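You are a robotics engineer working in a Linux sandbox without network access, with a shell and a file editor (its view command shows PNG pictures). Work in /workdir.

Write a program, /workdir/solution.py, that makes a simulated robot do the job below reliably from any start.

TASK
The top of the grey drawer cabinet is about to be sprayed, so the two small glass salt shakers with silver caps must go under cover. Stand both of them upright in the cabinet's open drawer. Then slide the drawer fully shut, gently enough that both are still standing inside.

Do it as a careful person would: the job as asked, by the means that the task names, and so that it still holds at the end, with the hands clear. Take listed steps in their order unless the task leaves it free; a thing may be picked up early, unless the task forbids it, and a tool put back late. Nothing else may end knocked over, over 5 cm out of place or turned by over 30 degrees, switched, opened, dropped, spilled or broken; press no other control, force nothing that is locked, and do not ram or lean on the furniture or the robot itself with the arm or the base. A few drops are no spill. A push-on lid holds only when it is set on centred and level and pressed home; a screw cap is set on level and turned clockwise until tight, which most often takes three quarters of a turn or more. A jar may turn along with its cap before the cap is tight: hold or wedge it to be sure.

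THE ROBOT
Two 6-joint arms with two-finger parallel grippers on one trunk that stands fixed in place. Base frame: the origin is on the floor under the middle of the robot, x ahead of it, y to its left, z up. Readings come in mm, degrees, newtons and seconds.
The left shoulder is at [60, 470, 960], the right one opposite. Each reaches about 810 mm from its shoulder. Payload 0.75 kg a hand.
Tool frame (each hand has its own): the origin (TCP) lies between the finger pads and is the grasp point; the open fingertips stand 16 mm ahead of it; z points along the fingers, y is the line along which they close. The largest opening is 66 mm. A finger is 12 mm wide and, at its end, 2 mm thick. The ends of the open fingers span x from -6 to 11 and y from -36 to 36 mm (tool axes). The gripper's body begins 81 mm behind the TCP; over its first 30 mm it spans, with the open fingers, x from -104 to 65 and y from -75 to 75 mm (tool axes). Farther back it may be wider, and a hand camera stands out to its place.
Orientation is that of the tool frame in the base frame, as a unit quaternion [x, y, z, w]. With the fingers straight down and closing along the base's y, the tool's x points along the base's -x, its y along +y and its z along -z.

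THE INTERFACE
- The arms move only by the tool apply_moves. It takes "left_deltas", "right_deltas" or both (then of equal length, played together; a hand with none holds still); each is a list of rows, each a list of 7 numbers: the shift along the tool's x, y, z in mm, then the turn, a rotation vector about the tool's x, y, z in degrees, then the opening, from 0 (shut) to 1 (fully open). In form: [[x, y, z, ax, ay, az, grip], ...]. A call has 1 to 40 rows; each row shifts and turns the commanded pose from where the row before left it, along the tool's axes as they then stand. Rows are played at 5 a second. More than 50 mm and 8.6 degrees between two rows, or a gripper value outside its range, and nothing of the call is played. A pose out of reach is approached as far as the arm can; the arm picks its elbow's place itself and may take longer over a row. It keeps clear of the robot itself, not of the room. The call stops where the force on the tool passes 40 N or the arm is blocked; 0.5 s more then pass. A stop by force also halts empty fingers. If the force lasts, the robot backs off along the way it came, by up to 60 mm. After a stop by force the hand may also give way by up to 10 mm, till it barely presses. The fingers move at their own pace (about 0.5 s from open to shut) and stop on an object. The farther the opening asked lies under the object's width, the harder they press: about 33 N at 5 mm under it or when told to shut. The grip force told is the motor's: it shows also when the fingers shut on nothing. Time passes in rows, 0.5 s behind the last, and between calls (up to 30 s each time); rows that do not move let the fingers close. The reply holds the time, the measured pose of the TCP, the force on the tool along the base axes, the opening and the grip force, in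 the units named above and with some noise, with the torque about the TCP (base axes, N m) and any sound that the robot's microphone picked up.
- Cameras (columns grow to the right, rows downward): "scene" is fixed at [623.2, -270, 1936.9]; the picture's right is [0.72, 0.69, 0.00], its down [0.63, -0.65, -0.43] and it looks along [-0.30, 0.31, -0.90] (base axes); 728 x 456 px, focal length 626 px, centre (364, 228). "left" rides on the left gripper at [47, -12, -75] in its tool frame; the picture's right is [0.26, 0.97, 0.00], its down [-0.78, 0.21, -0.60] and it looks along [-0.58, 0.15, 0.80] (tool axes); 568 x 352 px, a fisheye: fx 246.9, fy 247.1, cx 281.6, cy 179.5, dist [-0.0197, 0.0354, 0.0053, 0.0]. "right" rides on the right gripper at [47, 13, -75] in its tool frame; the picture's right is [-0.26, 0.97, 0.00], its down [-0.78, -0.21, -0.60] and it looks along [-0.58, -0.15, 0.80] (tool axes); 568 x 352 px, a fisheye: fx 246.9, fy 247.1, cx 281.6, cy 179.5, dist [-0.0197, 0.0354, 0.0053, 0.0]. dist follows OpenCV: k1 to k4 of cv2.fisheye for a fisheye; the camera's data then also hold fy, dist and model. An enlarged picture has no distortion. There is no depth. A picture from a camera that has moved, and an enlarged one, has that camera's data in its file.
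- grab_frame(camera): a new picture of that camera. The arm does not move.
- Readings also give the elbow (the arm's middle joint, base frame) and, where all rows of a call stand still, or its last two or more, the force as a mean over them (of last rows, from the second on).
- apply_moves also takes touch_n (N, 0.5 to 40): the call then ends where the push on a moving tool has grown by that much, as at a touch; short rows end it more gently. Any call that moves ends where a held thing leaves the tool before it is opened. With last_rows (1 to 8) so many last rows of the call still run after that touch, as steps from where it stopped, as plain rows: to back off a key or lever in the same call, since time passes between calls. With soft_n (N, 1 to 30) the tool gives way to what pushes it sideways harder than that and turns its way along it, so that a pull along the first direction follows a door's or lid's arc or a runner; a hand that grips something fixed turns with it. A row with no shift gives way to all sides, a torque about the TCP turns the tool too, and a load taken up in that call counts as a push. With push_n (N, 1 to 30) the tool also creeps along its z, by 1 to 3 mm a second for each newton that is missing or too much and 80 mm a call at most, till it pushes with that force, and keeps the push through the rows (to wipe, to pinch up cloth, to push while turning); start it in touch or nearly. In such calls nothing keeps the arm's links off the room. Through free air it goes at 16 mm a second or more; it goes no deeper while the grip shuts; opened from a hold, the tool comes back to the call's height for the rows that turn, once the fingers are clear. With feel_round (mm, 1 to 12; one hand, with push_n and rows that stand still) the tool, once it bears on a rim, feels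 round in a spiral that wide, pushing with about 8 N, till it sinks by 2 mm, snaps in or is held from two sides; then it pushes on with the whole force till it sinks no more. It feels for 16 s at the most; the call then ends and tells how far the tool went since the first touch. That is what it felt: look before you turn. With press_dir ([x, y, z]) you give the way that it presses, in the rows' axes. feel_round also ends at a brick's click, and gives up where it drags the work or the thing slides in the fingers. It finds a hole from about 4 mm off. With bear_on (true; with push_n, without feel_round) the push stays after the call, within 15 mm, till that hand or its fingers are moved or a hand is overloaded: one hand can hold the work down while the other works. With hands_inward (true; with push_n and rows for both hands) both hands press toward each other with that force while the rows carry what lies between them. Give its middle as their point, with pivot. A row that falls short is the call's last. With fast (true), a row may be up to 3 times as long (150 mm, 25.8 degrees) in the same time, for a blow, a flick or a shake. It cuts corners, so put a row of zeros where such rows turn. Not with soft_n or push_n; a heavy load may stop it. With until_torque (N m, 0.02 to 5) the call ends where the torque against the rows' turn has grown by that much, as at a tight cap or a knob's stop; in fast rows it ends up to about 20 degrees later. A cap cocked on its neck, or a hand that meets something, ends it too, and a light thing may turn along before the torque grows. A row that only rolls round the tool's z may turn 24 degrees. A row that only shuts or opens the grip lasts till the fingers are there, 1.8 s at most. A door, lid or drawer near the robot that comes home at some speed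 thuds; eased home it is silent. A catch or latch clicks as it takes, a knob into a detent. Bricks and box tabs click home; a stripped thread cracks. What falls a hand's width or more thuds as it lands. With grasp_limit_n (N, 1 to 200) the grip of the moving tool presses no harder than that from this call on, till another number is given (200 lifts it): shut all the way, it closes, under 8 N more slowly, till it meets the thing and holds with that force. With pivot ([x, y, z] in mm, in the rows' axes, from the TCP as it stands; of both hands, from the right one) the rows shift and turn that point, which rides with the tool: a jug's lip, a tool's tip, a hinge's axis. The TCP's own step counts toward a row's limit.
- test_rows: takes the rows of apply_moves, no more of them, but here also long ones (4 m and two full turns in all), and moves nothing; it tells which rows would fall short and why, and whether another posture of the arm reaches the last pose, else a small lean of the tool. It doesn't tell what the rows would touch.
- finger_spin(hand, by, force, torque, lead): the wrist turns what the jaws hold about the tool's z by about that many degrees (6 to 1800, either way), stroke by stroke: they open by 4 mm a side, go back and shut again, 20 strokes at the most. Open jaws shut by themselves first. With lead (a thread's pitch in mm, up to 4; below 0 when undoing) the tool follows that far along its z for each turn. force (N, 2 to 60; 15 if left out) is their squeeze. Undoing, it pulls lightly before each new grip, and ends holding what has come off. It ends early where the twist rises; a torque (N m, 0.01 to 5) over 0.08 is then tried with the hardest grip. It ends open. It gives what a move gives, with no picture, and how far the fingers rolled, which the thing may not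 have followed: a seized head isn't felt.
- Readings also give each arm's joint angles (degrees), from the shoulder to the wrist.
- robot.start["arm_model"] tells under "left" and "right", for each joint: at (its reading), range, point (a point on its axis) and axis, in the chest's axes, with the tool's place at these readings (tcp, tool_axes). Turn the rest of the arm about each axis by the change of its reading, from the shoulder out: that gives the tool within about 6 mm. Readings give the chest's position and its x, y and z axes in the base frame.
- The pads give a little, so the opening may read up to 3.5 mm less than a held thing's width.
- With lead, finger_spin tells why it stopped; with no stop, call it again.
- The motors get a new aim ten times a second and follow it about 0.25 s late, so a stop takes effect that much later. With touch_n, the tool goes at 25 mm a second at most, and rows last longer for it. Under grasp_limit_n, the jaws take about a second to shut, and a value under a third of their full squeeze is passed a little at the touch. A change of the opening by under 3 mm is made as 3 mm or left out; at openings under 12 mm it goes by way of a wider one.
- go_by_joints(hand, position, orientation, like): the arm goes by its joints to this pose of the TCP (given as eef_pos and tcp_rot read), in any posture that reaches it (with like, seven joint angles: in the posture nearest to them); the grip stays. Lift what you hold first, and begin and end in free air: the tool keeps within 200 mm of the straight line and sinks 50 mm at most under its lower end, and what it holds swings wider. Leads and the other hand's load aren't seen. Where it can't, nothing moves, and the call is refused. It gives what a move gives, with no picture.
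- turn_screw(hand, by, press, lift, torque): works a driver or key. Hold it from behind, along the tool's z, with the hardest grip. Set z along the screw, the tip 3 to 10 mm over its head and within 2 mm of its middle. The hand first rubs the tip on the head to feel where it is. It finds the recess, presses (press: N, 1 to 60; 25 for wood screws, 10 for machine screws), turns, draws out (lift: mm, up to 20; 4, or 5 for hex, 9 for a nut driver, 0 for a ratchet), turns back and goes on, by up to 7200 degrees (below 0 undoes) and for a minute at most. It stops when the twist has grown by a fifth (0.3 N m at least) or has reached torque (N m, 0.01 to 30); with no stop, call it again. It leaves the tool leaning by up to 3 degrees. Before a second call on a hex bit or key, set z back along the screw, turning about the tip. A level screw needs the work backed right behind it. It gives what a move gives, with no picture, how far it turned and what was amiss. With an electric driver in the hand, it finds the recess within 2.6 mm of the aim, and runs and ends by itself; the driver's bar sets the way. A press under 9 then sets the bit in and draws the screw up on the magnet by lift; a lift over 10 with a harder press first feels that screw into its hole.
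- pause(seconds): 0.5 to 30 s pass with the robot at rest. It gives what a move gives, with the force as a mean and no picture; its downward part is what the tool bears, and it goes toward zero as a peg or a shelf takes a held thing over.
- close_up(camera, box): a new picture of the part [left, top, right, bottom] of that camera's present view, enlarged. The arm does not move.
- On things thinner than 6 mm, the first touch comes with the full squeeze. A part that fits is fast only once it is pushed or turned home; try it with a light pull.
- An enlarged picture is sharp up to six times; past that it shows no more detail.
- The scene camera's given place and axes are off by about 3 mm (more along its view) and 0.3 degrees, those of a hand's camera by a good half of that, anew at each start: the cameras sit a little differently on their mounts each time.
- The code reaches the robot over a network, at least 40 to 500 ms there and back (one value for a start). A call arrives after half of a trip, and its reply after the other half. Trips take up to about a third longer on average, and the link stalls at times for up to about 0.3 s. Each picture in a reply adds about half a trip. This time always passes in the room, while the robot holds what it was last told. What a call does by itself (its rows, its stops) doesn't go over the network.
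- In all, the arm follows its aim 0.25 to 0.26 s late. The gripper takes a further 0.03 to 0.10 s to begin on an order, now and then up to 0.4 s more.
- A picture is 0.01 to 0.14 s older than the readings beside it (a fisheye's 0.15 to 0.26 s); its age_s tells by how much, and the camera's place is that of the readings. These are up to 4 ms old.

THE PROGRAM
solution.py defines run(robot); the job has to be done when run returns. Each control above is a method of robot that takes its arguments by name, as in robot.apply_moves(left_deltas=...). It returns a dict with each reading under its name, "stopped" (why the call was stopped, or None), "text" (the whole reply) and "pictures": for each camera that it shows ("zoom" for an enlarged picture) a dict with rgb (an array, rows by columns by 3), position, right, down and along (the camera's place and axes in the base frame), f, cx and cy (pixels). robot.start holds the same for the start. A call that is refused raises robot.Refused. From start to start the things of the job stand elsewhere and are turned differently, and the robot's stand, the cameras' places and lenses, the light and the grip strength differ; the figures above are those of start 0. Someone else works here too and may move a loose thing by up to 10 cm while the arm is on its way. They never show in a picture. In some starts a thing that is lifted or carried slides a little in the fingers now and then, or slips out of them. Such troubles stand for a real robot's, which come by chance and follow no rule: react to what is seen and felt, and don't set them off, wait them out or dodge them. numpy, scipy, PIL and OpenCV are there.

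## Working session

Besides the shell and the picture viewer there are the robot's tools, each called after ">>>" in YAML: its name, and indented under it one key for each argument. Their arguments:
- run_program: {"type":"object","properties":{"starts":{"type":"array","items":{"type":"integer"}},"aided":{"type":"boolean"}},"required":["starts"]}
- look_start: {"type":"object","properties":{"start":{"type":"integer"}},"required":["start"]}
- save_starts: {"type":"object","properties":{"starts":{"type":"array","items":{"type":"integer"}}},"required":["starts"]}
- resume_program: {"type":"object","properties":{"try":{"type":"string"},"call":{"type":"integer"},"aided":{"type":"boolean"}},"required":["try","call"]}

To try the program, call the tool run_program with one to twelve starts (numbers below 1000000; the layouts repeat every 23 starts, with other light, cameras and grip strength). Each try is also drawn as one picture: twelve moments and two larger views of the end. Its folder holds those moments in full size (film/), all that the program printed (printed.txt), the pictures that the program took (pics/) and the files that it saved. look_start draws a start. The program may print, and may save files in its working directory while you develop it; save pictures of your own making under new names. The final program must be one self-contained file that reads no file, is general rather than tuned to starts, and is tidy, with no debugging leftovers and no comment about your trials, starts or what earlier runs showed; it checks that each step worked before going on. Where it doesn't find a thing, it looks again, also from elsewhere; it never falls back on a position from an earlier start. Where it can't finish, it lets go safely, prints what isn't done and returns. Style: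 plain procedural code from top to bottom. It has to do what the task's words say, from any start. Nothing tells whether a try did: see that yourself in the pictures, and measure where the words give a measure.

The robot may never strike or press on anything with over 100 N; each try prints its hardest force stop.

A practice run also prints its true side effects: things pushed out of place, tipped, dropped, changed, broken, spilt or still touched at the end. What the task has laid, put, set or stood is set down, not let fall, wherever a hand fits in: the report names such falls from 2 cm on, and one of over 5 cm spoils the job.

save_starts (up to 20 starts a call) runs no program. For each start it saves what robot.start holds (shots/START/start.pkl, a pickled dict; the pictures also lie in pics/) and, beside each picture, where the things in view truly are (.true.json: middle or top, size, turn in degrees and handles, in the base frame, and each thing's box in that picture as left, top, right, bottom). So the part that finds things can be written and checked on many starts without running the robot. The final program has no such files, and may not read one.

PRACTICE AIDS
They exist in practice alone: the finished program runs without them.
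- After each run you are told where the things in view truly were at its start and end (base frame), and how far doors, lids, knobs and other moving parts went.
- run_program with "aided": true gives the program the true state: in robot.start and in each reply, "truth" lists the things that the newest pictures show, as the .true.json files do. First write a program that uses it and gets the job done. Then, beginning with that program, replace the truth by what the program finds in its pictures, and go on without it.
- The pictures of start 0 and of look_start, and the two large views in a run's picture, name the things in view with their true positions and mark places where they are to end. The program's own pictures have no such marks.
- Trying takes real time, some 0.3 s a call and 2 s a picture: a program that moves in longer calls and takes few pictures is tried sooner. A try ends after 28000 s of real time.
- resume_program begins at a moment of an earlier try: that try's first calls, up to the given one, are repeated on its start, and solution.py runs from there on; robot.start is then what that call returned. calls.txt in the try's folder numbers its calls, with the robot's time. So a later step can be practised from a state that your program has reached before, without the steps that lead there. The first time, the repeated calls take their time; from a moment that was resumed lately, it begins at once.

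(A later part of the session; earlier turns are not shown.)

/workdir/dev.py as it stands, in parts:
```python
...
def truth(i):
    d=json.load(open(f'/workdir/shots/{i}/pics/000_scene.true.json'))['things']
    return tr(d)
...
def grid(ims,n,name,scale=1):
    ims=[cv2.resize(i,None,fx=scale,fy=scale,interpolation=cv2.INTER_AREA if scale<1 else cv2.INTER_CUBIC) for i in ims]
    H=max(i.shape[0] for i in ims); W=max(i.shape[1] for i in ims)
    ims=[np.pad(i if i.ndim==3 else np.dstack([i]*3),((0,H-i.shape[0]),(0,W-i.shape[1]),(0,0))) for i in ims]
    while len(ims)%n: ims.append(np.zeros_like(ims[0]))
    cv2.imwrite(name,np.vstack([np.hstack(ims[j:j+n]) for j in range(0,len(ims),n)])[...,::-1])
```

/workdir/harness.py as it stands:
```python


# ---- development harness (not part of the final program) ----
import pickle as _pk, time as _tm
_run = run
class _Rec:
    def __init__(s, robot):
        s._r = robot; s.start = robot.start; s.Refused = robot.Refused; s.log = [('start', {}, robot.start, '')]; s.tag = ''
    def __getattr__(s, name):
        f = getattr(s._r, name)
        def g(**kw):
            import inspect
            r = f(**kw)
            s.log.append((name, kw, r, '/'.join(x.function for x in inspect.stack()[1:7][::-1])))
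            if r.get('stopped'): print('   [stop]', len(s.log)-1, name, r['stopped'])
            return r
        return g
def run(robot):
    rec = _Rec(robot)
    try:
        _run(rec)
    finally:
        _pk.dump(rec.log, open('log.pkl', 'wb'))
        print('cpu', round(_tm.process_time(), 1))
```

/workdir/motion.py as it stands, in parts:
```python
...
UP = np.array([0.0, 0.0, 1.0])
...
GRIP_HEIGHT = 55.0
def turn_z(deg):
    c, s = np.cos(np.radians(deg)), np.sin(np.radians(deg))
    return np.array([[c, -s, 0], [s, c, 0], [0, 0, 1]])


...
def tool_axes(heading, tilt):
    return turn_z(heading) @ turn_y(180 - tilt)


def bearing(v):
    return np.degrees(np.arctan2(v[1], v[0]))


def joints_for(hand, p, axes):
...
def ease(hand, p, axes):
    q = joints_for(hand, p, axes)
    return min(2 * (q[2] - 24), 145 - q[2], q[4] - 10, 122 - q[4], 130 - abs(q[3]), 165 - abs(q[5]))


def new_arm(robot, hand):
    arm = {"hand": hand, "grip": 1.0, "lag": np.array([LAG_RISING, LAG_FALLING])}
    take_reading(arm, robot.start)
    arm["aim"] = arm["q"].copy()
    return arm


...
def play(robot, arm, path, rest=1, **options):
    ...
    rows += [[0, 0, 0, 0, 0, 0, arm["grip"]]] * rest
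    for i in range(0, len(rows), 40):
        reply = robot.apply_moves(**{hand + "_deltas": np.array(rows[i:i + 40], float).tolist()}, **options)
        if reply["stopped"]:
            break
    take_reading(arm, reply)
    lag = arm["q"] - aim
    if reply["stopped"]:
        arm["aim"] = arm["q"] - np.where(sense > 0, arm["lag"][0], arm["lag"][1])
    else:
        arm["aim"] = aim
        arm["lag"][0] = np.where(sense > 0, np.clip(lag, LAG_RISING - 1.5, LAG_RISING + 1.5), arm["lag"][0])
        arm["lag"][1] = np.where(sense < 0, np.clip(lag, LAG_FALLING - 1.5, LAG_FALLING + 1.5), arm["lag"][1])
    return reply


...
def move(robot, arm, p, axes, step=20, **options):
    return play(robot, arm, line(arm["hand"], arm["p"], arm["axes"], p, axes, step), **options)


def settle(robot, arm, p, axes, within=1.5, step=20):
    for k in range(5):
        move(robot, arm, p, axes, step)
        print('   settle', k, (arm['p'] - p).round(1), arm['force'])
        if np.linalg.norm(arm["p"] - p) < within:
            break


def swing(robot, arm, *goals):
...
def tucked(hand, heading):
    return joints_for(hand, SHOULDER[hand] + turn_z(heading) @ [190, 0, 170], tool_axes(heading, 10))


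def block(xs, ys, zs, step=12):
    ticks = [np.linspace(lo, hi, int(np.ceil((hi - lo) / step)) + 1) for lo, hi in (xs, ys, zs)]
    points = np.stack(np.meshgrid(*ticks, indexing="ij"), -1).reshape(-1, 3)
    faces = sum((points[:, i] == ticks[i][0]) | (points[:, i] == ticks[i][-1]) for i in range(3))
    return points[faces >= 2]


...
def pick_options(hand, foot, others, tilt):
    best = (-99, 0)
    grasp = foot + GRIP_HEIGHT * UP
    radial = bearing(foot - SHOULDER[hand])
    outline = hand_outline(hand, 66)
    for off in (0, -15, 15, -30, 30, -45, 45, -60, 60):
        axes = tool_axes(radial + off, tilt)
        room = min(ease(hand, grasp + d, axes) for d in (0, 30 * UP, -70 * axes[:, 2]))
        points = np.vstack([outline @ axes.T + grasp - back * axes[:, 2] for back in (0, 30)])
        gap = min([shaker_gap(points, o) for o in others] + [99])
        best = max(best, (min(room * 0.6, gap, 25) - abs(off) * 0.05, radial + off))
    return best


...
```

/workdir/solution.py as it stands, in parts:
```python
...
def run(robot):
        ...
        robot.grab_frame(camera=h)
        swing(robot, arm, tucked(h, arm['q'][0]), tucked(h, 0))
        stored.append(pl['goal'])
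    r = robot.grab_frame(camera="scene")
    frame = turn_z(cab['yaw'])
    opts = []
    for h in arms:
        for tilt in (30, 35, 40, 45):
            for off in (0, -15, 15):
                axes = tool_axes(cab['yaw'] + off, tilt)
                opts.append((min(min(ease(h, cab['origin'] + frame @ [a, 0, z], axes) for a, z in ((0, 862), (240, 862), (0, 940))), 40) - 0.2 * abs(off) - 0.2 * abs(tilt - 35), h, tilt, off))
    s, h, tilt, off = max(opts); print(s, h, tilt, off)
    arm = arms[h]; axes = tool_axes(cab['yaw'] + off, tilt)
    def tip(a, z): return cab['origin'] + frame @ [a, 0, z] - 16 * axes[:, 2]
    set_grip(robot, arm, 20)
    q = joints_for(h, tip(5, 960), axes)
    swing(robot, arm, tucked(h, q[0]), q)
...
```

```bash
cd /workdir; head -30 runs/008_start5/printed.txt | cut -c1-200; python3 -c "
from dev import *; from motion import *
L=pickle.load(open('runs/008_start5/log.pkl','rb'))
s=L[0][2]; print(s['chest position'],s['chest axes'],s['right_tcp_rot'],s['right_eef_pos'],s['right_joint angles'])
for i,(n,kw,r,tag) in enumerate(L):
    t=[l for l in r['text'].split('\n') if not l.startswith(('left_','right_','chest','t:'))]
    t=[l for l in t if 'allow a turn' not in l and l!='taken' and 'times' not in l]
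    if t: print(i,n,t)
" | head -30
```

```text
{'score': np.float64(23.4), 's1': np.float64(22.0), 's2': np.float64(19.2), 'hand': 'right', 'tilt': np.int64(45), 'foot': array([ 536., -385.,  900.]), 'heading': np.float64(70.1), 'goal': array([ 43
   settle 0 [ 4.7  1.5 27.1] [-9.1  4.3 23.9]
   [stop] 8 apply_moves stopped in row 3 (right hand): the arm was blocked (forearm on something outside); the commanded pose is now the measured one
   settle 1 [ 2.5  2.  28.2] [-3.1  1.6 -1. ]
   settle 2 [ 1.3 -0.5 21.9] [ 4.5  1.3 17.1]
   settle 3 [ 1.   1.1 23.5] [ 4.3  2.6 17.2]
   settle 4 [ 2.1  1.  24.8] [ 1.3  2.9 18.9]
   settle 0 [0.2 3.6 6.2] [ 1.9 -1.9  6.6]
   settle 1 [ 1.8 -5.   4.8] [-4.7  3.   2. ]
   settle 2 [-0.4  0.8  2.7] [ 4.9 -0.6  3.9]
   settle 0 [ 1.9 -2.7  4.5] [ 1.1 -0.7  5.7]
   settle 1 [ 0.2 -1.4  2.7] [-1.4  0.3  2.5]
   settle 2 [-0.7  1.   1.9] [ 2.8 -0.9  4.5]
   settle 3 [-0.3 -3.   1.4] [0.1 0.  3.8]
   settle 4 [ 0.  -0.4  0.6] [ 0.2 -1.3  2.9]
width 30.3
[{'name': 'salt shaker', 'centre': [542.0, -388.0, 937.0], 'size': [40.0, 40.0, 73.0], 'yaw': 176.0, 'tilt': 0, 'foot_top_z': [900.0, 973.0]}, {'name': 'salt shaker', 'centre': [457.0, -296.0, 936.0],
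lifted 30.3 [ 531. -399. 1004.] [([537.0, -401.0, 985.0], 0), ([457.0, -296.0, 936.0], 0)]
   settle 0 [  0.7 -16.5  -5.6] [-0.7  2.7  5.3]
   settle 1 [10.8  1.1  7. ] [-2.6 -3.5 -4.1]
   settle 2 [ 6.3 -4.5  1.9] [ 8.4  9.6 -4.2]
   settle 3 [7.6 1.4 5.4] [-1.5 -1.4 -7.2]
   settle 4 [7.6 0.8 6.2] [ 2.9  0.7 -8.1]
above 30.3 [ 439.9 -168.6  935.8] [([441.0, -185.0, 903.0], 4), ([416.0, -267.0, 936.0], 0)]
down 9 [15.6 -3.8 14.9] [0.3 0.  3.1] 30.3 [([451.0, -191.0, 804.0], 3)]
down 3 [17.3 -4.9 11.6] [1.5 0.1 5.7] 30.3 [([454.0, -193.0, 801.0], 2)]
down -3 [21.1 -5.6 10.9] [ 0.5 -7.2 10.4] 30.3 [([458.0, -194.0, 800.0], 1)]
down -9 [24.4 -5.6 10.3] [ 0.8 -7.1 14.2] 30.3 [([462.0, -193.0, 800.0], 0)]
{'score': np.float64(21.4), 's1': np.float64(23.5), 's2': np.float64(17.3), 'hand': 'right', 'tilt': np.int64(20), 'foot': array([ 416., -267.,  900.]), 'heading': np.float64(59.7), 'goal': array([ 36
   settle 0 [ 4.3 -4.9  8.6] [0.  2.  3.8]
[0.1, 0.1, 960.0] [[1.0, 0.0, 0.0], [0.0, 1.0, 0.0], [0.0, 0.0, 1.0]] [0.0, 1.0, -0.002, -0.003] [275.1, -416.8, 1148.0] [14.0, -23.3, 0.0, 96.1, -0.1, 107.5, 14.0]
6 apply_moves ['the right forearm leant on something, up to 19 N']
7 apply_moves ['the right forearm leant on something, up to 29 N']
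8 apply_moves ['the right forearm leant on something, up to 45 N', 'hardest press of base, trunk or arm so far: 45 N', 'stops so far: 1', 'stopped in row 3 (right hand): the arm was blocked (forearm on something outside); the commanded pose is now the measured one']
9 apply_moves ['the right wrist leant on something, up to 18 N', 'hardest press of base, trunk or arm so far: 45 N', 'stops so far: 1']
10 apply_moves ['the right wrist leant on something, up to 24 N', 'hardest press of base, trunk or arm so far: 45 N', 'stops so far: 1']
11 apply_moves ['the right wrist leant on something, up to 24 N', 'hardest press of base, trunk or arm so far: 45 N', 'stops so far: 1']
14 apply_moves ['the right wrist leant on something, up to 25 N', 'hardest press of base, trunk or arm so far: 45 N', 'stops so far: 1']
15 apply_moves ['hardest press of base, trunk or arm so far: 45 N', 'stops so far: 1']
16 apply_moves ['hardest press of base, trunk or arm so far: 45 N', 'stops so far: 1']
19 apply_moves ['hardest press of base, trunk or arm so far: 45 N', 'stops so far: 1']
20 apply_moves ['hardest press of base, trunk or arm so far: 45 N', 'stops so far: 1']
21 apply_moves ['hardest press of base, trunk or arm so far: 45 N', 'stops so far: 1']
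22 apply_moves ['hardest press of base, trunk or arm so far: 45 N', 'stops so far: 1']
23 apply_moves ['hardest press of base, trunk or arm so far: 45 N', 'stops so far: 1']
25 apply_moves ['hardest press of base, trunk or arm so far: 45 N', 'stops so far: 1']
27 apply_moves ['hardest press of base, trunk or arm so far: 45 N', 'stops so far: 1']
29 apply_moves ['hardest press of base, trunk or arm so far: 45 N', 'stops so far: 1']
31 apply_moves ['hardest press of base, trunk or arm so far: 45 N', 'stops so far: 1']
32 apply_moves ['hardest press of base, trunk or arm so far: 45 N', 'stops so far: 1']
33 apply_moves ['hardest press of base, trunk or arm so far: 45 N', 'stops so far: 1']
34 apply_moves ['hardest press of base, trunk or arm so far: 45 N', 'stops so far: 1']
35 apply_moves ['hardest press of base, trunk or arm so far: 45 N', 'stops so far: 1']
37 apply_moves ['hardest press of base, trunk or arm so far: 45 N', 'stops so far: 1']
38 apply_moves ['hardest press of base, trunk or arm so far: 45 N', 'stops so far: 1']
40 apply_moves ['hardest press of base, trunk or arm so far: 45 N', 'stops so far: 1']
42 apply_moves ['hardest press of base, trunk or arm so far: 45 N', 'stops so far: 1']
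44 apply_moves ['hardest press of base, trunk or arm so far: 45 N', 'stops so far: 1']
46 apply_moves ['hardest press of base, trunk or arm so far: 45 N', 'stops so far: 1']
48 apply_moves ['hardest press of base, trunk or arm so far: 45 N', 'stops so far: 1']
```

View /workdir/runs/008_start5/film.png

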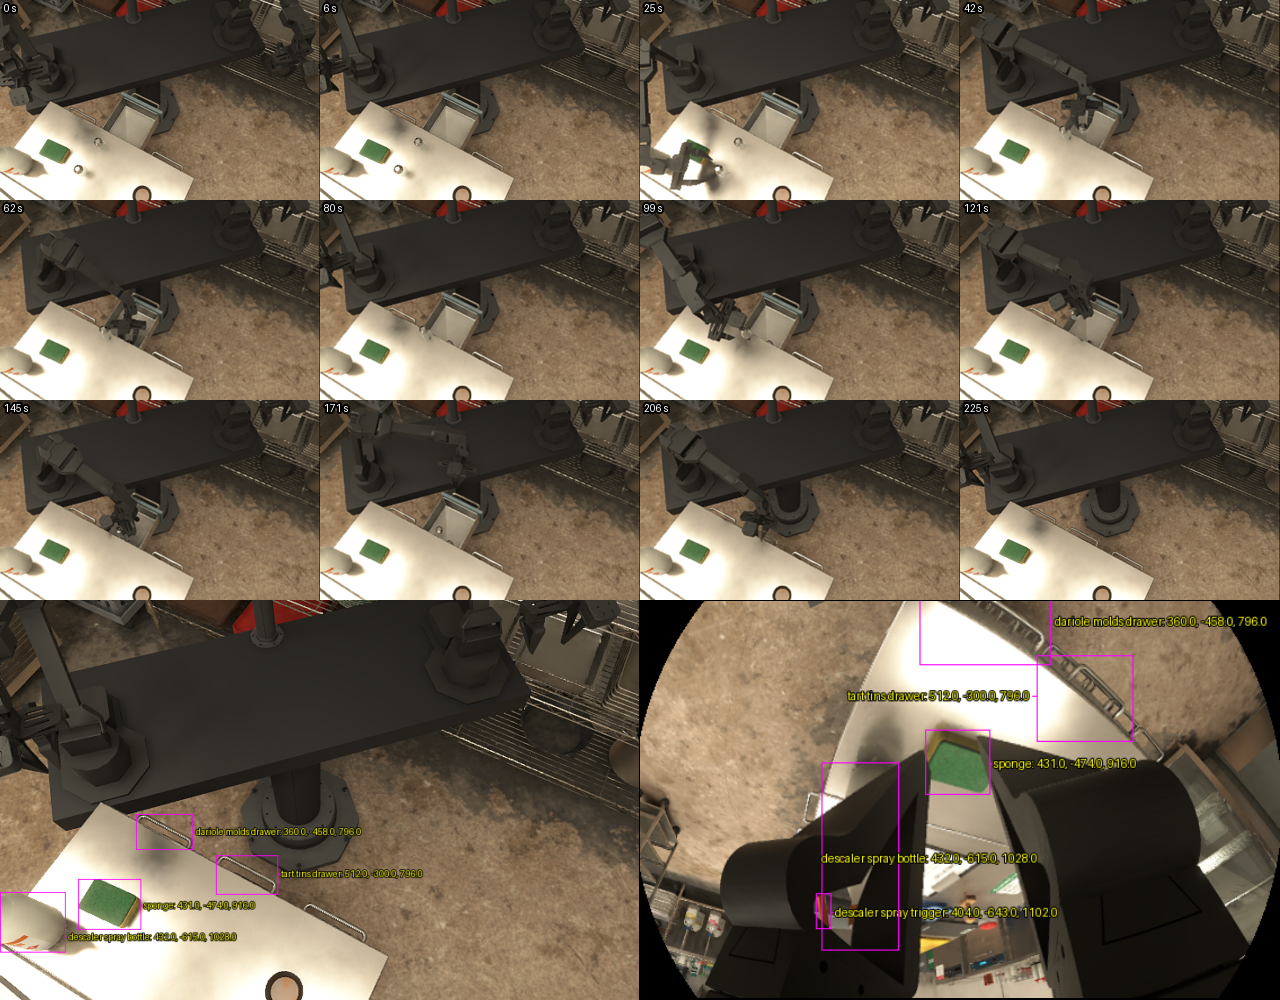

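```bash
cd /workdir; python3 -c "
from dev import *
L=pickle.load(open('runs/008_start2/log.pkl','rb'))
ims=[]
for i,(n,kw,r,tag) in enumerate(L):
    if n in('grab_frame','close_up') and kw['camera']!='scene':
        im=list(r['pictures'].values())[0]['rgb'].copy(); cv2.putText(im,str(i),(5,20),0,.7,(255,255,0),2); ims.append(im)
print(len(ims),ims[1].shape)
grid([ims[i] for i in (0,1,2,3,5,7,8,12,14,15,32,33)],3,'v/a.png',0.85)
"
```

```text
43 (568, 568, 3)
```

View /workdir/v/a.png

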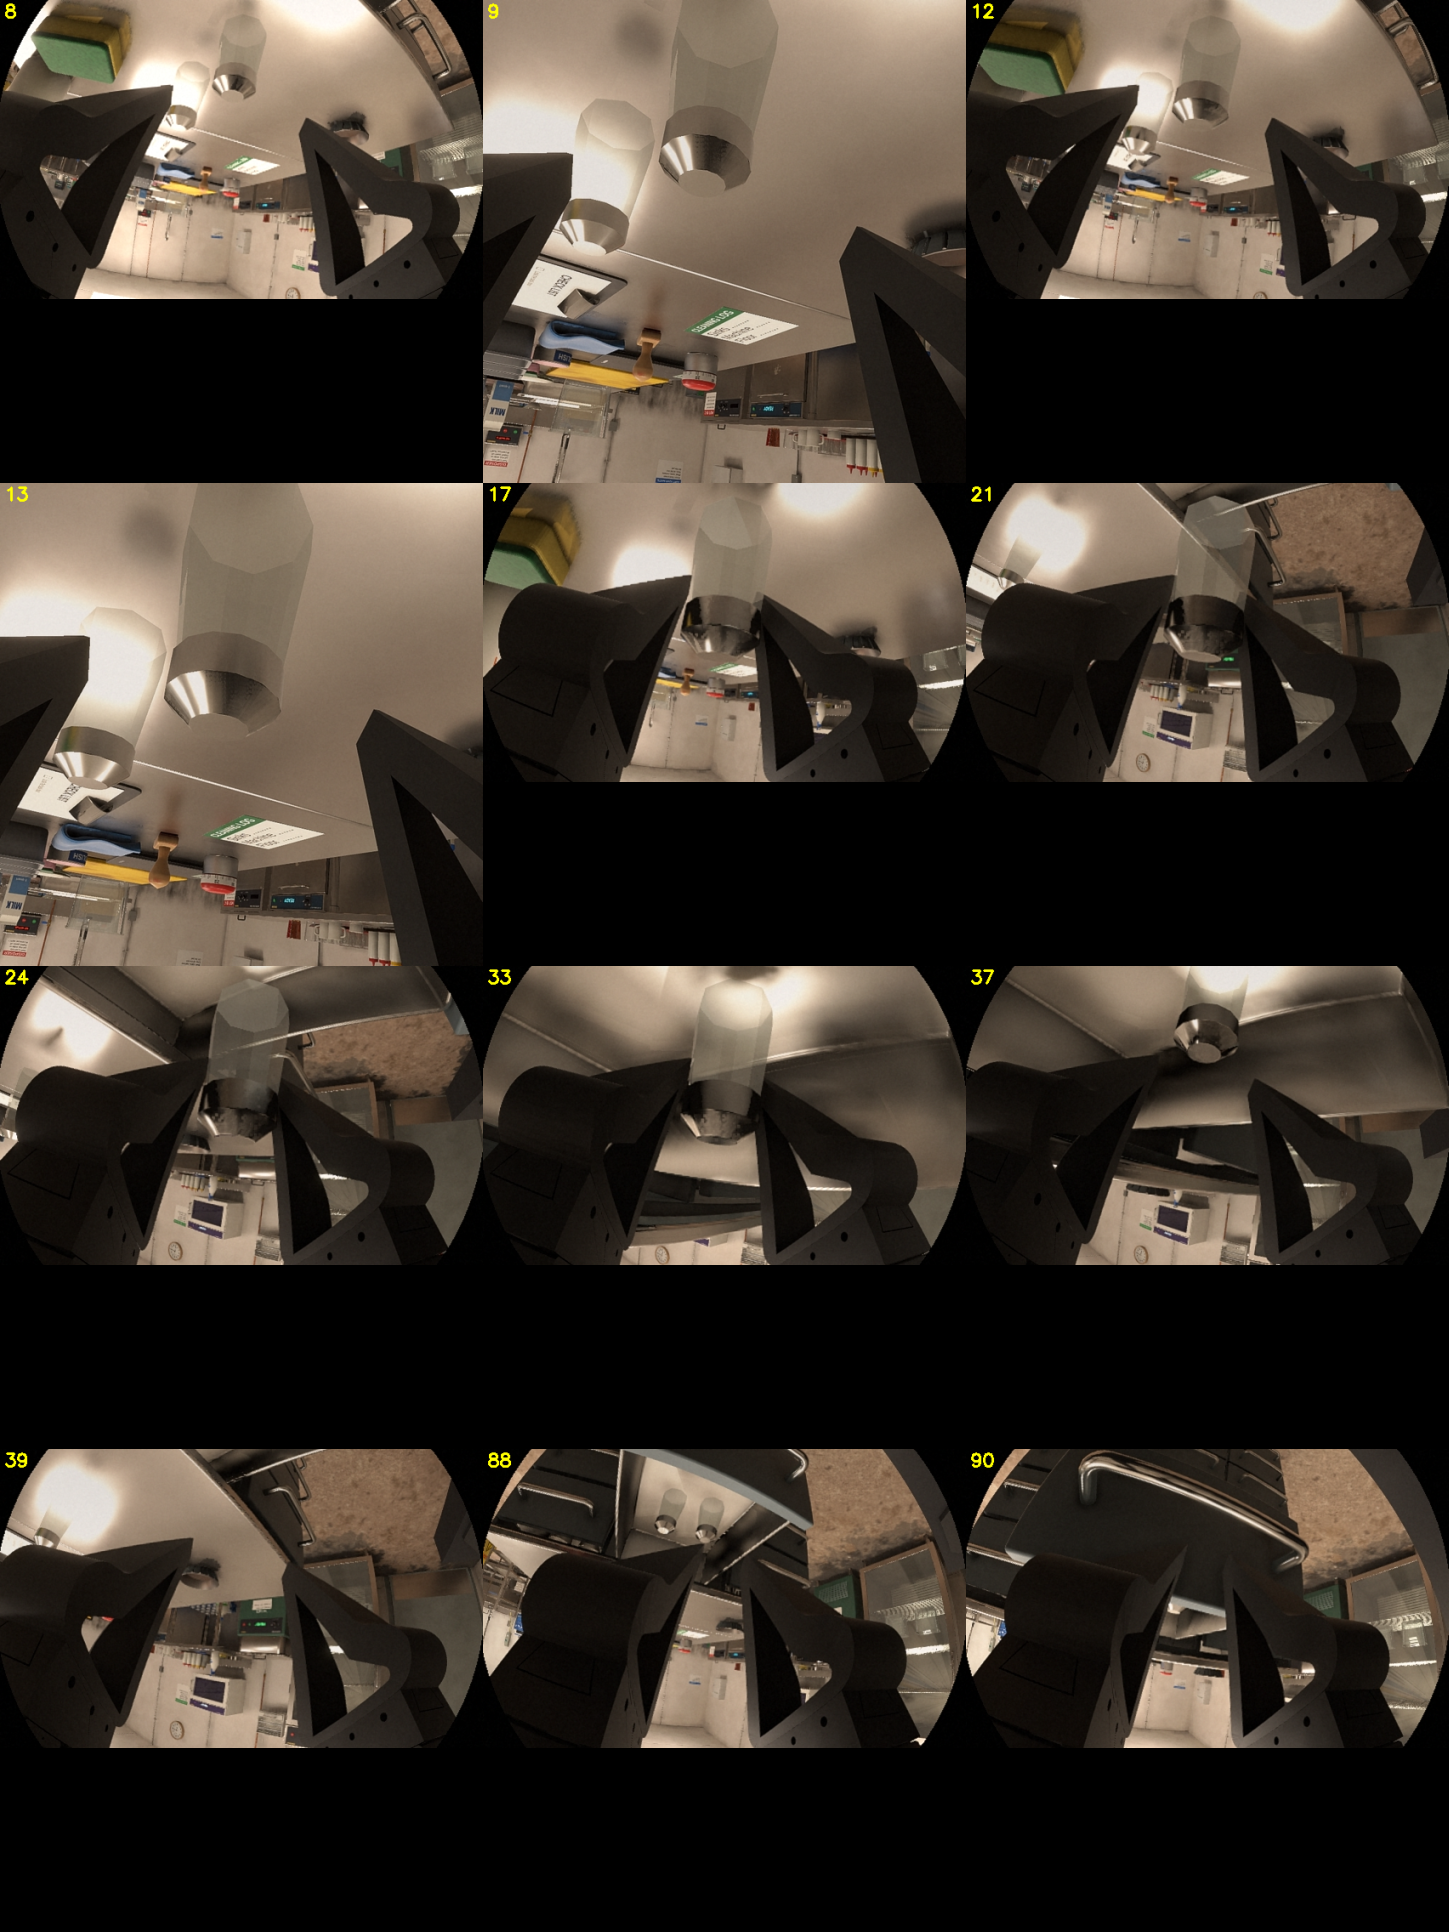

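```bash
cd /workdir; python3 - <<'EOF'
s=open('motion.py').read()
s=s.replace('''arm["aim"] = arm["q"] - np.where(sense > 0, arm["lag"][0], arm["lag"][1])''','''arm["aim"] = arm["q"].copy()''')
s=s.replace("        print('   settle', k, (arm['p'] - p).round(1), arm['force'])\n","")
s=s.replace("for off in (0, -15, 15, -30, 30, -45, 45, -60, 60):","for off in (0, -15, 15):")
open('motion.py','w').write(s)
EOF
cat > collect.py <<'EOF'


def proj(c,P):
    Q=(np.asarray(P,float)-c['position'])@np.array([c['right'],c['down'],c['along']]).T
    if c.get('model')=='fisheye':
        r=np.hypot(Q[...,0],Q[...,1])+1e-9; t=np.arctan2(r,Q[...,2]); k=c['dist']
        s=t*(1+k[0]*t**2+k[1]*t**4+k[2]*t**6+k[3]*t**8)/r
    else: s=1/Q[...,2]
    return np.stack([c['cx']+c['f']*s*Q[...,0],c['cy']+c.get('fy',c['f'])*s*Q[...,1]],-1)
def zoom(robot,name,c,P,note):
    uv=proj(c,P); H,W=c['rgb'].shape[:2]
    lo=np.clip(uv.min(0),0,[W-8,H-8]); hi=np.clip(uv.max(0),lo+8,[W,H])
    robot.close_up(camera=name,box=[int(v) for v in (*lo,*hi)]); note_(robot,note)
def note_(robot,note): robot.log[-1]=robot.log[-1][:3]+(note,)
def run(robot):
    arms = {h: new_arm(robot, h) for h in ("left", "right")}
    for h, arm in arms.items():
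        swing(robot, arm, tucked(h, arm["q"][0]), tucked(h, 0))
    r = robot.grab_frame(camera="scene"); note_(robot,'scene'); c=r['pictures']['scene']
    T = r['truth']
    dr = [t for t in T if t['name'] == 'tart tins drawer'][0]
    cab = dict(origin=np.array([*dr['handles'][0][:2], 0.]), yaw=bearing(-np.array(dr['axis'])))
    F=turn_z(cab['yaw']); W=lambda P: np.asarray(P,float)@F.T+cab['origin']
    def feet(T): return [np.array([*t['centre'][:2], 900.]) for t in T if t['name'] == 'salt shaker' and t['centre'][2] > 900]
    zoom(robot,'scene',c,W(block((0,260),(-120,120),(770,900),500)),'drawer')
    for b in (-230,0,230):
        zoom(robot,'scene',c,W(block((233,555),(b-120,b+120),(900,973),500)),'tile')
    for f in feet(T): zoom(robot,'scene',c,f+block((-35,35),(-35,35),(0,80),500),'shaker')
    h='left' if cab['origin'][1]>0 else 'right'; arm=arms[h]
    rng=np.random.default_rng(int(abs(c['position'][0])*10))
    first=True
    for off,tilt,d,z in ((0,0,100,1060),(0,15,160,1030),(30,15,140,1030),(-30,15,140,1030),(0,30,200,1000),(40,30,170,990),(-40,30,170,990),(-80,20,130,1000),(80,20,130,1000),(30,30,0,1000),(-30,30,0,1000),(0,0,100,1060)):
        p=W([170,0,z])-d*turn_z(cab['yaw']+off)[:,0]; axes=tool_axes(cab['yaw']+off,tilt)
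        if ease(h,p,axes)<3: continue
        if first: swing(robot,arm,tucked(h,joints_for(h,p,axes)[0]),joints_for(h,p,axes)); first=False
        else: move(robot,arm,p,axes,step=24)
        robot.grab_frame(camera=h); note_(robot,'view')
    swing(robot, arm, tucked(h, arm["q"][0]))
    for k in range(2):
        S=feet(robot.grab_frame(camera=h)['truth'])
        f=S[k]
        opts=[(min(pick_options(hh,f,[S[1-k]],t)[0],12)-0.05*t+(hh==h),hh,t) for hh in arms for t in range(20,46,5)]
        s,hh,t=max(opts); hd=pick_options(hh,f,[S[1-k]],t)[1]; axes=tool_axes(hd,t); a=arms[hh]
        if hh!=h: swing(robot,arm,tucked(h,0))
        g=f+GRIP_HEIGHT*UP
        q=joints_for(hh,g-100*axes[:,2],axes); swing(robot,a,tucked(hh,q[0]),q)
        for back in (100,50):
            move(robot,a,g-back*axes[:,2],axes)
            r=robot.grab_frame(camera=hh); note_(robot,'look%d'%back)
            f=min(feet(r['truth']),key=lambda x:np.linalg.norm(x-f)); g=f+GRIP_HEIGHT*UP
            zoom(robot,hh,r['pictures'][hh],f+block((-45,45),(-45,45),(0,90),500),'lookzoom%d'%back)
        move(robot,a,g-100*axes[:,2],axes)
        swing(robot,a,tucked(hh,a['q'][0]))
        if hh!=h: swing(robot,a,tucked(hh,0))
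EOF
cat motion.py collect.py harness.py > solution.py
cat > runs.py <<'EOF'
import glob,pickle,re
def logs(*prefix):
    for p in prefix:
        for d in sorted(glob.glob(f'/workdir/runs/{p}_start*'),key=lambda d:int(d.split('start')[-1])):
            try: yield int(d.split('start')[-1]),pickle.load(open(d+'/log.pkl','rb'))
            except FileNotFoundError: pass
EOF
```

```text
(no output)
```

>>> run_program:
  starts: [0,1,4,5,6,15]
  aided: true

```text
start 0: the program ran to its end; ended at 84 s after 52 calls; force stops 0; side effects: none; picture: runs/009_start0/film.png
truly, at the start (base frame, mm): salt shaker middle [526.0, -72.0, 936.0], turned 65.0 degrees; tart tins drawer inside top [433.0, 100.0, 764.0], turned -90.0 degrees; salt shaker middle [545.0, 44.0, 936.0], turned -139.0 degrees; tart tins drawer middle [378.0, 100.0, 796.0], slid to 200.0 (shut 0.0, open 228.0)
truly, at the end (base frame, mm): salt shaker middle [526.0, -72.0, 936.0], turned 65.0 degrees; tart tins drawer inside top [433.0, 100.0, 764.0], turned -90.0 degrees; salt shaker middle [545.0, 44.0, 936.0], turned -139.0 degrees; tart tins drawer middle [378.0, 100.0, 796.0], slid to 200.0 (shut 0.0, open 228.0)
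truly, parts that move: tart tins drawer slides from 0 (shut) to 228 (open) mm: 200 at the start, 200 to 200 on the way, 200 at the end; nozzles drawer slides from 0 (shut) to 228 (open) mm: 0 at the start, 0 to 0 on the way, 0 at the end; dariole molds drawer slides from 0 (shut) to 228 (open) mm: 0 at the start, 0 to 0 on the way, 0 at the end; pourers drawer slides from 0 (shut) to 228 (open) mm: 0 at the start, 0 to 0 on the way, 0 at the end; napkin rings drawer slides from 0 (shut) to 228 (open) mm: 0 at the start, 0 to 0 on the way, 0 at the end; egg cups drawer slides from 0 (shut) to 228 (open) mm: 0 at the start, 0 to 0 on the way, 0 at the end; descaler spray trigger turns from 0 (shut) to 24 (open) degrees: -0 at the start, -0 to -0 on the way, -0 at the end; measuring cups drawer slides from 0 (shut) to 228 (open) mm: 0 at the start, 0 to 0 on the way, 0 at the end
cpu 1.0

start 1: the program ran to its end; ended at 72 s after 52 calls; force stops 0; side effects: none; picture: runs/009_start1/film.png
truly, at the start (base frame, mm): salt shaker middle [494.0, -7.0, 936.0], turned -38.0 degrees; tart tins drawer inside top [433.0, 150.0, 764.0], turned -90.0 degrees; salt shaker middle [691.0, 223.0, 936.0], turned 151.0 degrees; tart tins drawer middle [378.0, 150.0, 796.0], slid to 200.0 (shut 0.0, open 228.0); tart tin middle [620.0, 347.0, 910.0], turned -91.0 degrees; nozzles drawer middle [578.0, 369.0, 796.0], slid to 0.0 (shut 0.0, open 228.0)
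truly, at the end (base frame, mm): salt shaker middle [531.0, -48.0, 936.0], turned -38.0 degrees; tart tins drawer inside top [433.0, 150.0, 764.0], turned -90.0 degrees; salt shaker middle [691.0, 223.0, 936.0], turned 151.0 degrees; tart tins drawer middle [378.0, 150.0, 796.0], slid to 200.0 (shut 0.0, open 228.0)
truly, parts that move: tart tins drawer slides from 0 (shut) to 228 (open) mm: 200 at the start, 200 to 200 on the way, 200 at the end; nozzles drawer slides from 0 (shut) to 228 (open) mm: 0 at the start, 0 to 0 on the way, 0 at the end; dariole molds drawer slides from 0 (shut) to 228 (open) mm: 0 at the start, 0 to 0 on the way, 0 at the end; napkin rings drawer slides from 0 (shut) to 228 (open) mm: 0 at the start, 0 to 0 on the way, 0 at the end; egg cups drawer slides from 0 (shut) to 228 (open) mm: 0 at the start, 0 to 0 on the way, 0 at the end; pourers drawer slides from 0 (shut) to 228 (open) mm: 0 at the start, 0 to 0 on the way, 0 at the end; descaler spray trigger turns from 0 (shut) to 24 (open) degrees: -0 at the start, -0 to -0 on the way, -0 at the end
cpu 1.0

start 4: the program ran to its end; ended at 86 s after 50 calls; force stops 0; side effects: none; picture: runs/009_start4/film.png
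truly, at the start (base frame, mm): salt shaker middle [533.0, -189.0, 936.0], turned 95.0 degrees; tart tins drawer inside top [432.0, -100.0, 764.0], turned -90.0 degrees; salt shaker middle [674.0, -184.0, 936.0], turned -37.0 degrees; tart tins drawer middle [378.0, -100.0, 796.0], slid to 200.0 (shut 0.0, open 228.0); tart tin middle [619.0, 97.0, 910.0], turned -91.0 degrees; nozzles drawer middle [578.0, 119.0, 796.0], slid to 0.0 (shut 0.0, open 228.0); sponge middle [640.0, -280.0, 916.0]; dariole molds drawer middle [578.0, -319.0, 796.0], slid to 0.0 (shut 0.0, open 228.0)
truly, at the end (base frame, mm): salt shaker middle [533.0, -189.0, 936.0], turned 95.0 degrees; tart tins drawer inside top [432.0, -100.0, 764.0], turned -90.0 degrees; salt shaker middle [674.0, -184.0, 936.0], turned -37.0 degrees; tart tins drawer middle [378.0, -100.0, 796.0], slid to 200.0 (shut 0.0, open 228.0)
truly, parts that move: tart tins drawer slides from 0 (shut) to 228 (open) mm: 200 at the start, 200 to 200 on the way, 200 at the end; nozzles drawer slides from 0 (shut) to 228 (open) mm: 0 at the start, 0 to 0 on the way, 0 at the end; dariole molds drawer slides from 0 (shut) to 228 (open) mm: 0 at the start, 0 to 0 on the way, 0 at the end; egg cups drawer slides from 0 (shut) to 228 (open) mm: 0 at the start, 0 to 0 on the way, 0 at the end; napkin rings drawer slides from 0 (shut) to 228 (open) mm: 0 at the start, 0 to 0 on the way, 0 at the end; pourers drawer slides from 0 (shut) to 228 (open) mm: 0 at the start, 0 to 0 on the way, 0 at the end; descaler spray trigger turns from 0 (shut) to 24 (open) degrees: -0 at the start, -0 to -0 on the way, -0 at the end
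cpu 1.0

start 5: the program ran to its end; ended at 69 s after 48 calls; force stops 0; side effects: none; picture: runs/009_start5/film.png
truly, at the start (base frame, mm): salt shaker middle [536.0, -385.0, 936.0], turned 176.0 degrees; tart tins drawer inside top [412.0, -200.0, 764.0], turned -135.0 degrees; salt shaker middle [457.0, -296.0, 936.0], turned 125.0 degrees; tart tins drawer middle [374.0, -161.0, 796.0], slid to 200.0 (shut 0.0, open 228.0); descaler spray trigger middle [404.0, -643.0, 1102.0], turned to -0.0 degrees (shut 0.0, open 24.0); sponge middle [431.0, -474.0, 916.0]; descaler spray bottle middle [432.0, -615.0, 1028.0], turned 45.0 degrees; dariole molds drawer middle [360.0, -458.0, 796.0], slid to 0.0 (shut 0.0, open 228.0)
truly, at the end (base frame, mm): salt shaker middle [536.0, -385.0, 936.0], turned 176.0 degrees; tart tins drawer inside top [412.0, -200.0, 764.0], turned -135.0 degrees; salt shaker middle [457.0, -296.0, 936.0], turned 125.0 degrees; tart tins drawer middle [374.0, -161.0, 796.0], slid to 200.0 (shut 0.0, open 228.0); sponge middle [431.0, -474.0, 916.0]; descaler spray trigger middle [404.0, -643.0, 1102.0], turned to -0.0 degrees (shut 0.0, open 24.0); descaler spray bottle middle [432.0, -615.0, 1028.0], turned 45.0 degrees; dariole molds drawer middle [360.0, -458.0, 796.0], slid to 0.0 (shut 0.0, open 228.0)
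truly, parts that move: tart tins drawer slides from 0 (shut) to 228 (open) mm: 200 at the start, 200 to 200 on the way, 200 at the end; descaler spray trigger turns from 0 (shut) to 24 (open) degrees: -0 at the start, -0 to -0 on the way, -0 at the end; dariole molds drawer slides from 0 (shut) to 228 (open) mm: 0 at the start, 0 to 0 on the way, 0 at the end; nozzles drawer slides from 0 (shut) to 228 (open) mm: 0 at the start, 0 to 0 on the way, 0 at the end; egg cups drawer slides from 0 (shut) to 228 (open) mm: 0 at the start, 0 to 0 on the way, 0 at the end; napkin rings drawer slides from 0 (shut) to 228 (open) mm: 0 at the start, 0 to 0 on the way, 0 at the end; pourers drawer slides from 0 (shut) to 228 (open) mm: 0 at the start, 0 to 0 on the way, 0 at the end
cpu 1.0

start 6: the program ran to its end; ended at 96 s after 54 calls; force stops 0; side effects: none; picture: runs/009_start6/film.png
truly, at the start (base frame, mm): salt shaker middle [533.0, 36.0, 936.0], turned -102.0 degrees; tart tins drawer inside top [433.0, 200.0, 764.0], turned -90.0 degrees; salt shaker middle [560.0, 100.0, 936.0], turned 34.0 degrees; tart tins drawer middle [378.0, 200.0, 796.0], slid to 200.0 (shut 0.0, open 228.0); tart tin middle [620.0, 397.0, 910.0], turned -91.0 degrees; nozzles drawer middle [578.0, 419.0, 796.0], slid to 0.0 (shut 0.0, open 228.0); sponge middle [640.0, 20.0, 916.0]; napkin rings drawer middle [578.0, 200.0, 675.0], slid to 0.0 (shut 0.0, open 228.0)
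truly, at the end (base frame, mm): salt shaker middle [507.0, 97.0, 936.0], turned -100.0 degrees; tart tins drawer inside top [433.0, 200.0, 764.0], turned -90.0 degrees; salt shaker middle [560.0, 100.0, 936.0], turned 34.0 degrees; tart tins drawer middle [378.0, 200.0, 796.0], slid to 200.0 (shut 0.0, open 228.0)
truly, parts that move: tart tins drawer slides from 0 (shut) to 228 (open) mm: 200 at the start, 200 to 200 on the way, 200 at the end; nozzles drawer slides from 0 (shut) to 228 (open) mm: 0 at the start, 0 to 0 on the way, 0 at the end; napkin rings drawer slides from 0 (shut) to 228 (open) mm: 0 at the start, 0 to 0 on the way, 0 at the end; dariole molds drawer slides from 0 (shut) to 228 (open) mm: 0 at the start, 0 to 0 on the way, 0 at the end; egg cups drawer slides from 0 (shut) to 228 (open) mm: 0 at the start, 0 to 0 on the way, 0 at the end; pourers drawer slides from 0 (shut) to 228 (open) mm: 0 at the start, 0 to 0 on the way, 0 at the end; descaler spray trigger turns from 0 (shut) to 24 (open) degrees: -0 at the start, -0 to -0 on the way, -0 at the end
cpu 1.0

start 15: the program ran to its end; ended at 62 s after 48 calls; force stops 0; side effects: none; picture: runs/009_start15/film.png
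truly, at the start (base frame, mm): salt shaker middle [488.0, -238.0, 936.0], turned 6.0 degrees; tart tins drawer inside top [412.0, -200.0, 764.0], turned -135.0 degrees; salt shaker middle [470.0, -382.0, 936.0], turned -88.0 degrees; tart tins drawer middle [374.0, -161.0, 796.0], slid to 200.0 (shut 0.0, open 228.0); sponge middle [431.0, -474.0, 916.0]; descaler spray bottle middle [432.0, -615.0, 1028.0], turned 45.0 degrees; dariole molds drawer middle [360.0, -458.0, 796.0], slid to 0.0 (shut 0.0, open 228.0); egg cups drawer middle [360.0, -458.0, 675.0], slid to 0.0 (shut 0.0, open 228.0)
truly, at the end (base frame, mm): salt shaker middle [488.0, -238.0, 936.0], turned 6.0 degrees; tart tins drawer inside top [412.0, -200.0, 764.0], turned -135.0 degrees; salt shaker middle [470.0, -382.0, 936.0], turned -88.0 degrees; tart tins drawer middle [374.0, -161.0, 796.0], slid to 200.0 (shut 0.0, open 228.0); descaler spray trigger middle [404.0, -643.0, 1102.0], turned to -0.0 degrees (shut 0.0, open 24.0); descaler spray bottle middle [432.0, -615.0, 1028.0], turned 45.0 degrees; sponge middle [431.0, -474.0, 916.0]; dariole molds drawer middle [360.0, -458.0, 796.0], slid to 0.0 (shut 0.0, open 228.0)
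truly, parts that move: tart tins drawer slides from 0 (shut) to 228 (open) mm: 200 at the start, 200 to 200 on the way, 200 at the end; dariole molds drawer slides from 0 (shut) to 228 (open) mm: 0 at the start, 0 to 0 on the way, 0 at the end; egg cups drawer slides from 0 (shut) to 228 (open) mm: 0 at the start, 0 to 0 on the way, 0 at the end; nozzles drawer slides from 0 (shut) to 228 (open) mm: 0 at the start, 0 to 0 on the way, 0 at the end; napkin rings drawer slides from 0 (shut) to 228 (open) mm: 0 at the start, 0 to 0 on the way, 0 at the end; pourers drawer slides from 0 (shut) to 228 (open) mm: 0 at the start, 0 to 0 on the way, 0 at the end; descaler spray trigger turns from 0 (shut) to 24 (open) degrees: -0 at the start, -0 to -0 on the way, -0 at the end; measuring cups drawer slides from 0 (shut) to 228 (open) mm: 0 at the start, 0 to 0 on the way, 0 at the end
cpu 0.9
```

```bash
cd /workdir; cat > t2.py <<'EOF'
from dev import *; from runs import *
from scipy.optimize import least_squares
from scipy.ndimage import map_coordinates, gaussian_filter1d
np.set_printoptions(suppress=True,linewidth=170,precision=1)
def prof(c,o,R,p0,p1,n,rng):
    t=np.linspace(0,1,60)[:,None,None]; s=np.arange(-rng,rng,.25)
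    P=np.array(p0)*(1-t)+np.array(p1)*t+s[None,:,None]*np.array(n)
    uv=proj(c,P@R.T+o); 
    ok=((uv>0)&(uv<c['rgb'].shape[1::-1])).all((1,2))
    im=cv2.remap(c['rgb'],uv[...,0].astype('f'),uv[...,1].astype('f'),cv2.INTER_LINEAR)[ok]
    if ok.sum()<5: return np.zeros((len(s),3))
    return np.median(im,0)
rows=[]
for i,L in logs('009'):
    o,R,S=truth(i)
    c=[l for l in L if l[3]=='drawer'][0][2]['pictures']['zoom']
    tiles=[l[2]['pictures']['zoom'] for l in L if l[3]=='tile']
    print(i,(c['position']-o)@R)
    ps=[prof(c,o,R,(0,-50,820),(0,50,820),(1,0,0),20),prof(c,o,R,(45,-60,871),(45,60,871),(1,0,0),20),prof(c,o,R,(233,-70,900),(233,70,900),(1,0,0),20),prof(c,o,R,(80,-90,858),(180,-90,858),(0,1,0),20),prof(c,o,R,(80,90,858),(180,90,858),(0,1,0),20),
        prof(c,o,R,(38,-104,871),(42,-104,871),(0,1,0),20),prof(c,o,R,(38,104,871),(42,104,871),(0,1,0),20),prof(tiles[0],o,R,(250,-341,900),(400,-341,900),(0,1,0),20),prof(tiles[2],o,R,(250,341,900),(400,341,900),(0,1,0),20)]
    row=np.hstack([np.pad(np.repeat(p[None],50,0),((0,8),(0,4),(0,0)),constant_values=255) for p in ps]).astype('u1')
    for k in range(9):
        for d in range(-3,4): row[44:58 if d==0 else 50,k*164+80+d*20]=(255,0,0)
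    rows.append(row)
grid(rows,1,'v/a.png')
EOF
python3 t2.py
```

```text
0 [ 383.2 -370.  1936.9]
1 [ -99.2 -569.4 1907.9]
4 [ 303.9 -301.  1758. ]
5 [ 392.6  282.8 1874.6]
6 [-159.1 -479.3 1974.4]
15 [ 341.2  173.9 1874.2]
```

View /workdir/v/a.png

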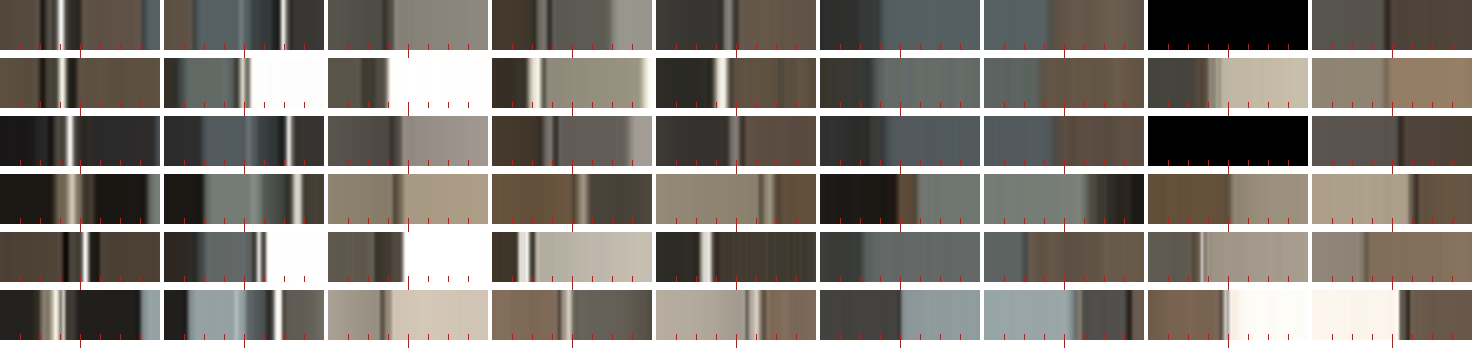

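```bash
cd /workdir; cat > t3.py <<'EOF'
from dev import *; from runs import *
SEG=[((233,-342,900),(233,342,900)),((233,-342,900),(555,-342,900)),((233,342,900),(555,342,900)),((555,-342,900),(555,342,900)),
((35.5,-104,864),(35.5,104,864)),((49.5,-104,864),(49.5,104,864)),((55,-92.7,850),(230,-92.7,850)),((55,92.7,850),(230,92.7,850)),((0,-55,820),(0,55,820)),((200,164,820),(200,274,820)),((200,-164,820),(200,-274,820))]
ims=[]
for i,L in logs('009'):
    o,R,S=truth(i)
    V=[l for l in L if l[3]=='view']
    for k in {0:(0,4),1:(2,5),4:(1,7),5:(0,3),6:(6,9),15:(1,4)}[i]:
        c=list(V[k][2]['pictures'].values())[0]; im=c['rgb'].copy()
        for a,b in SEG:
            for uv in proj(c,np.linspace(a,b,int(np.linalg.norm(np.subtract(a,b))/12))@R.T+o): cv2.circle(im,tuple(uv.round().astype(int)),1,(255,0,0),-1)
        cv2.putText(im,f'{i}/{k}',(5,20),0,.7,(255,255,0),2); ims.append(im)
grid(ims,3,'v/a.png',.9)
EOF
python3 t3.py
```

```text
(no output)
```

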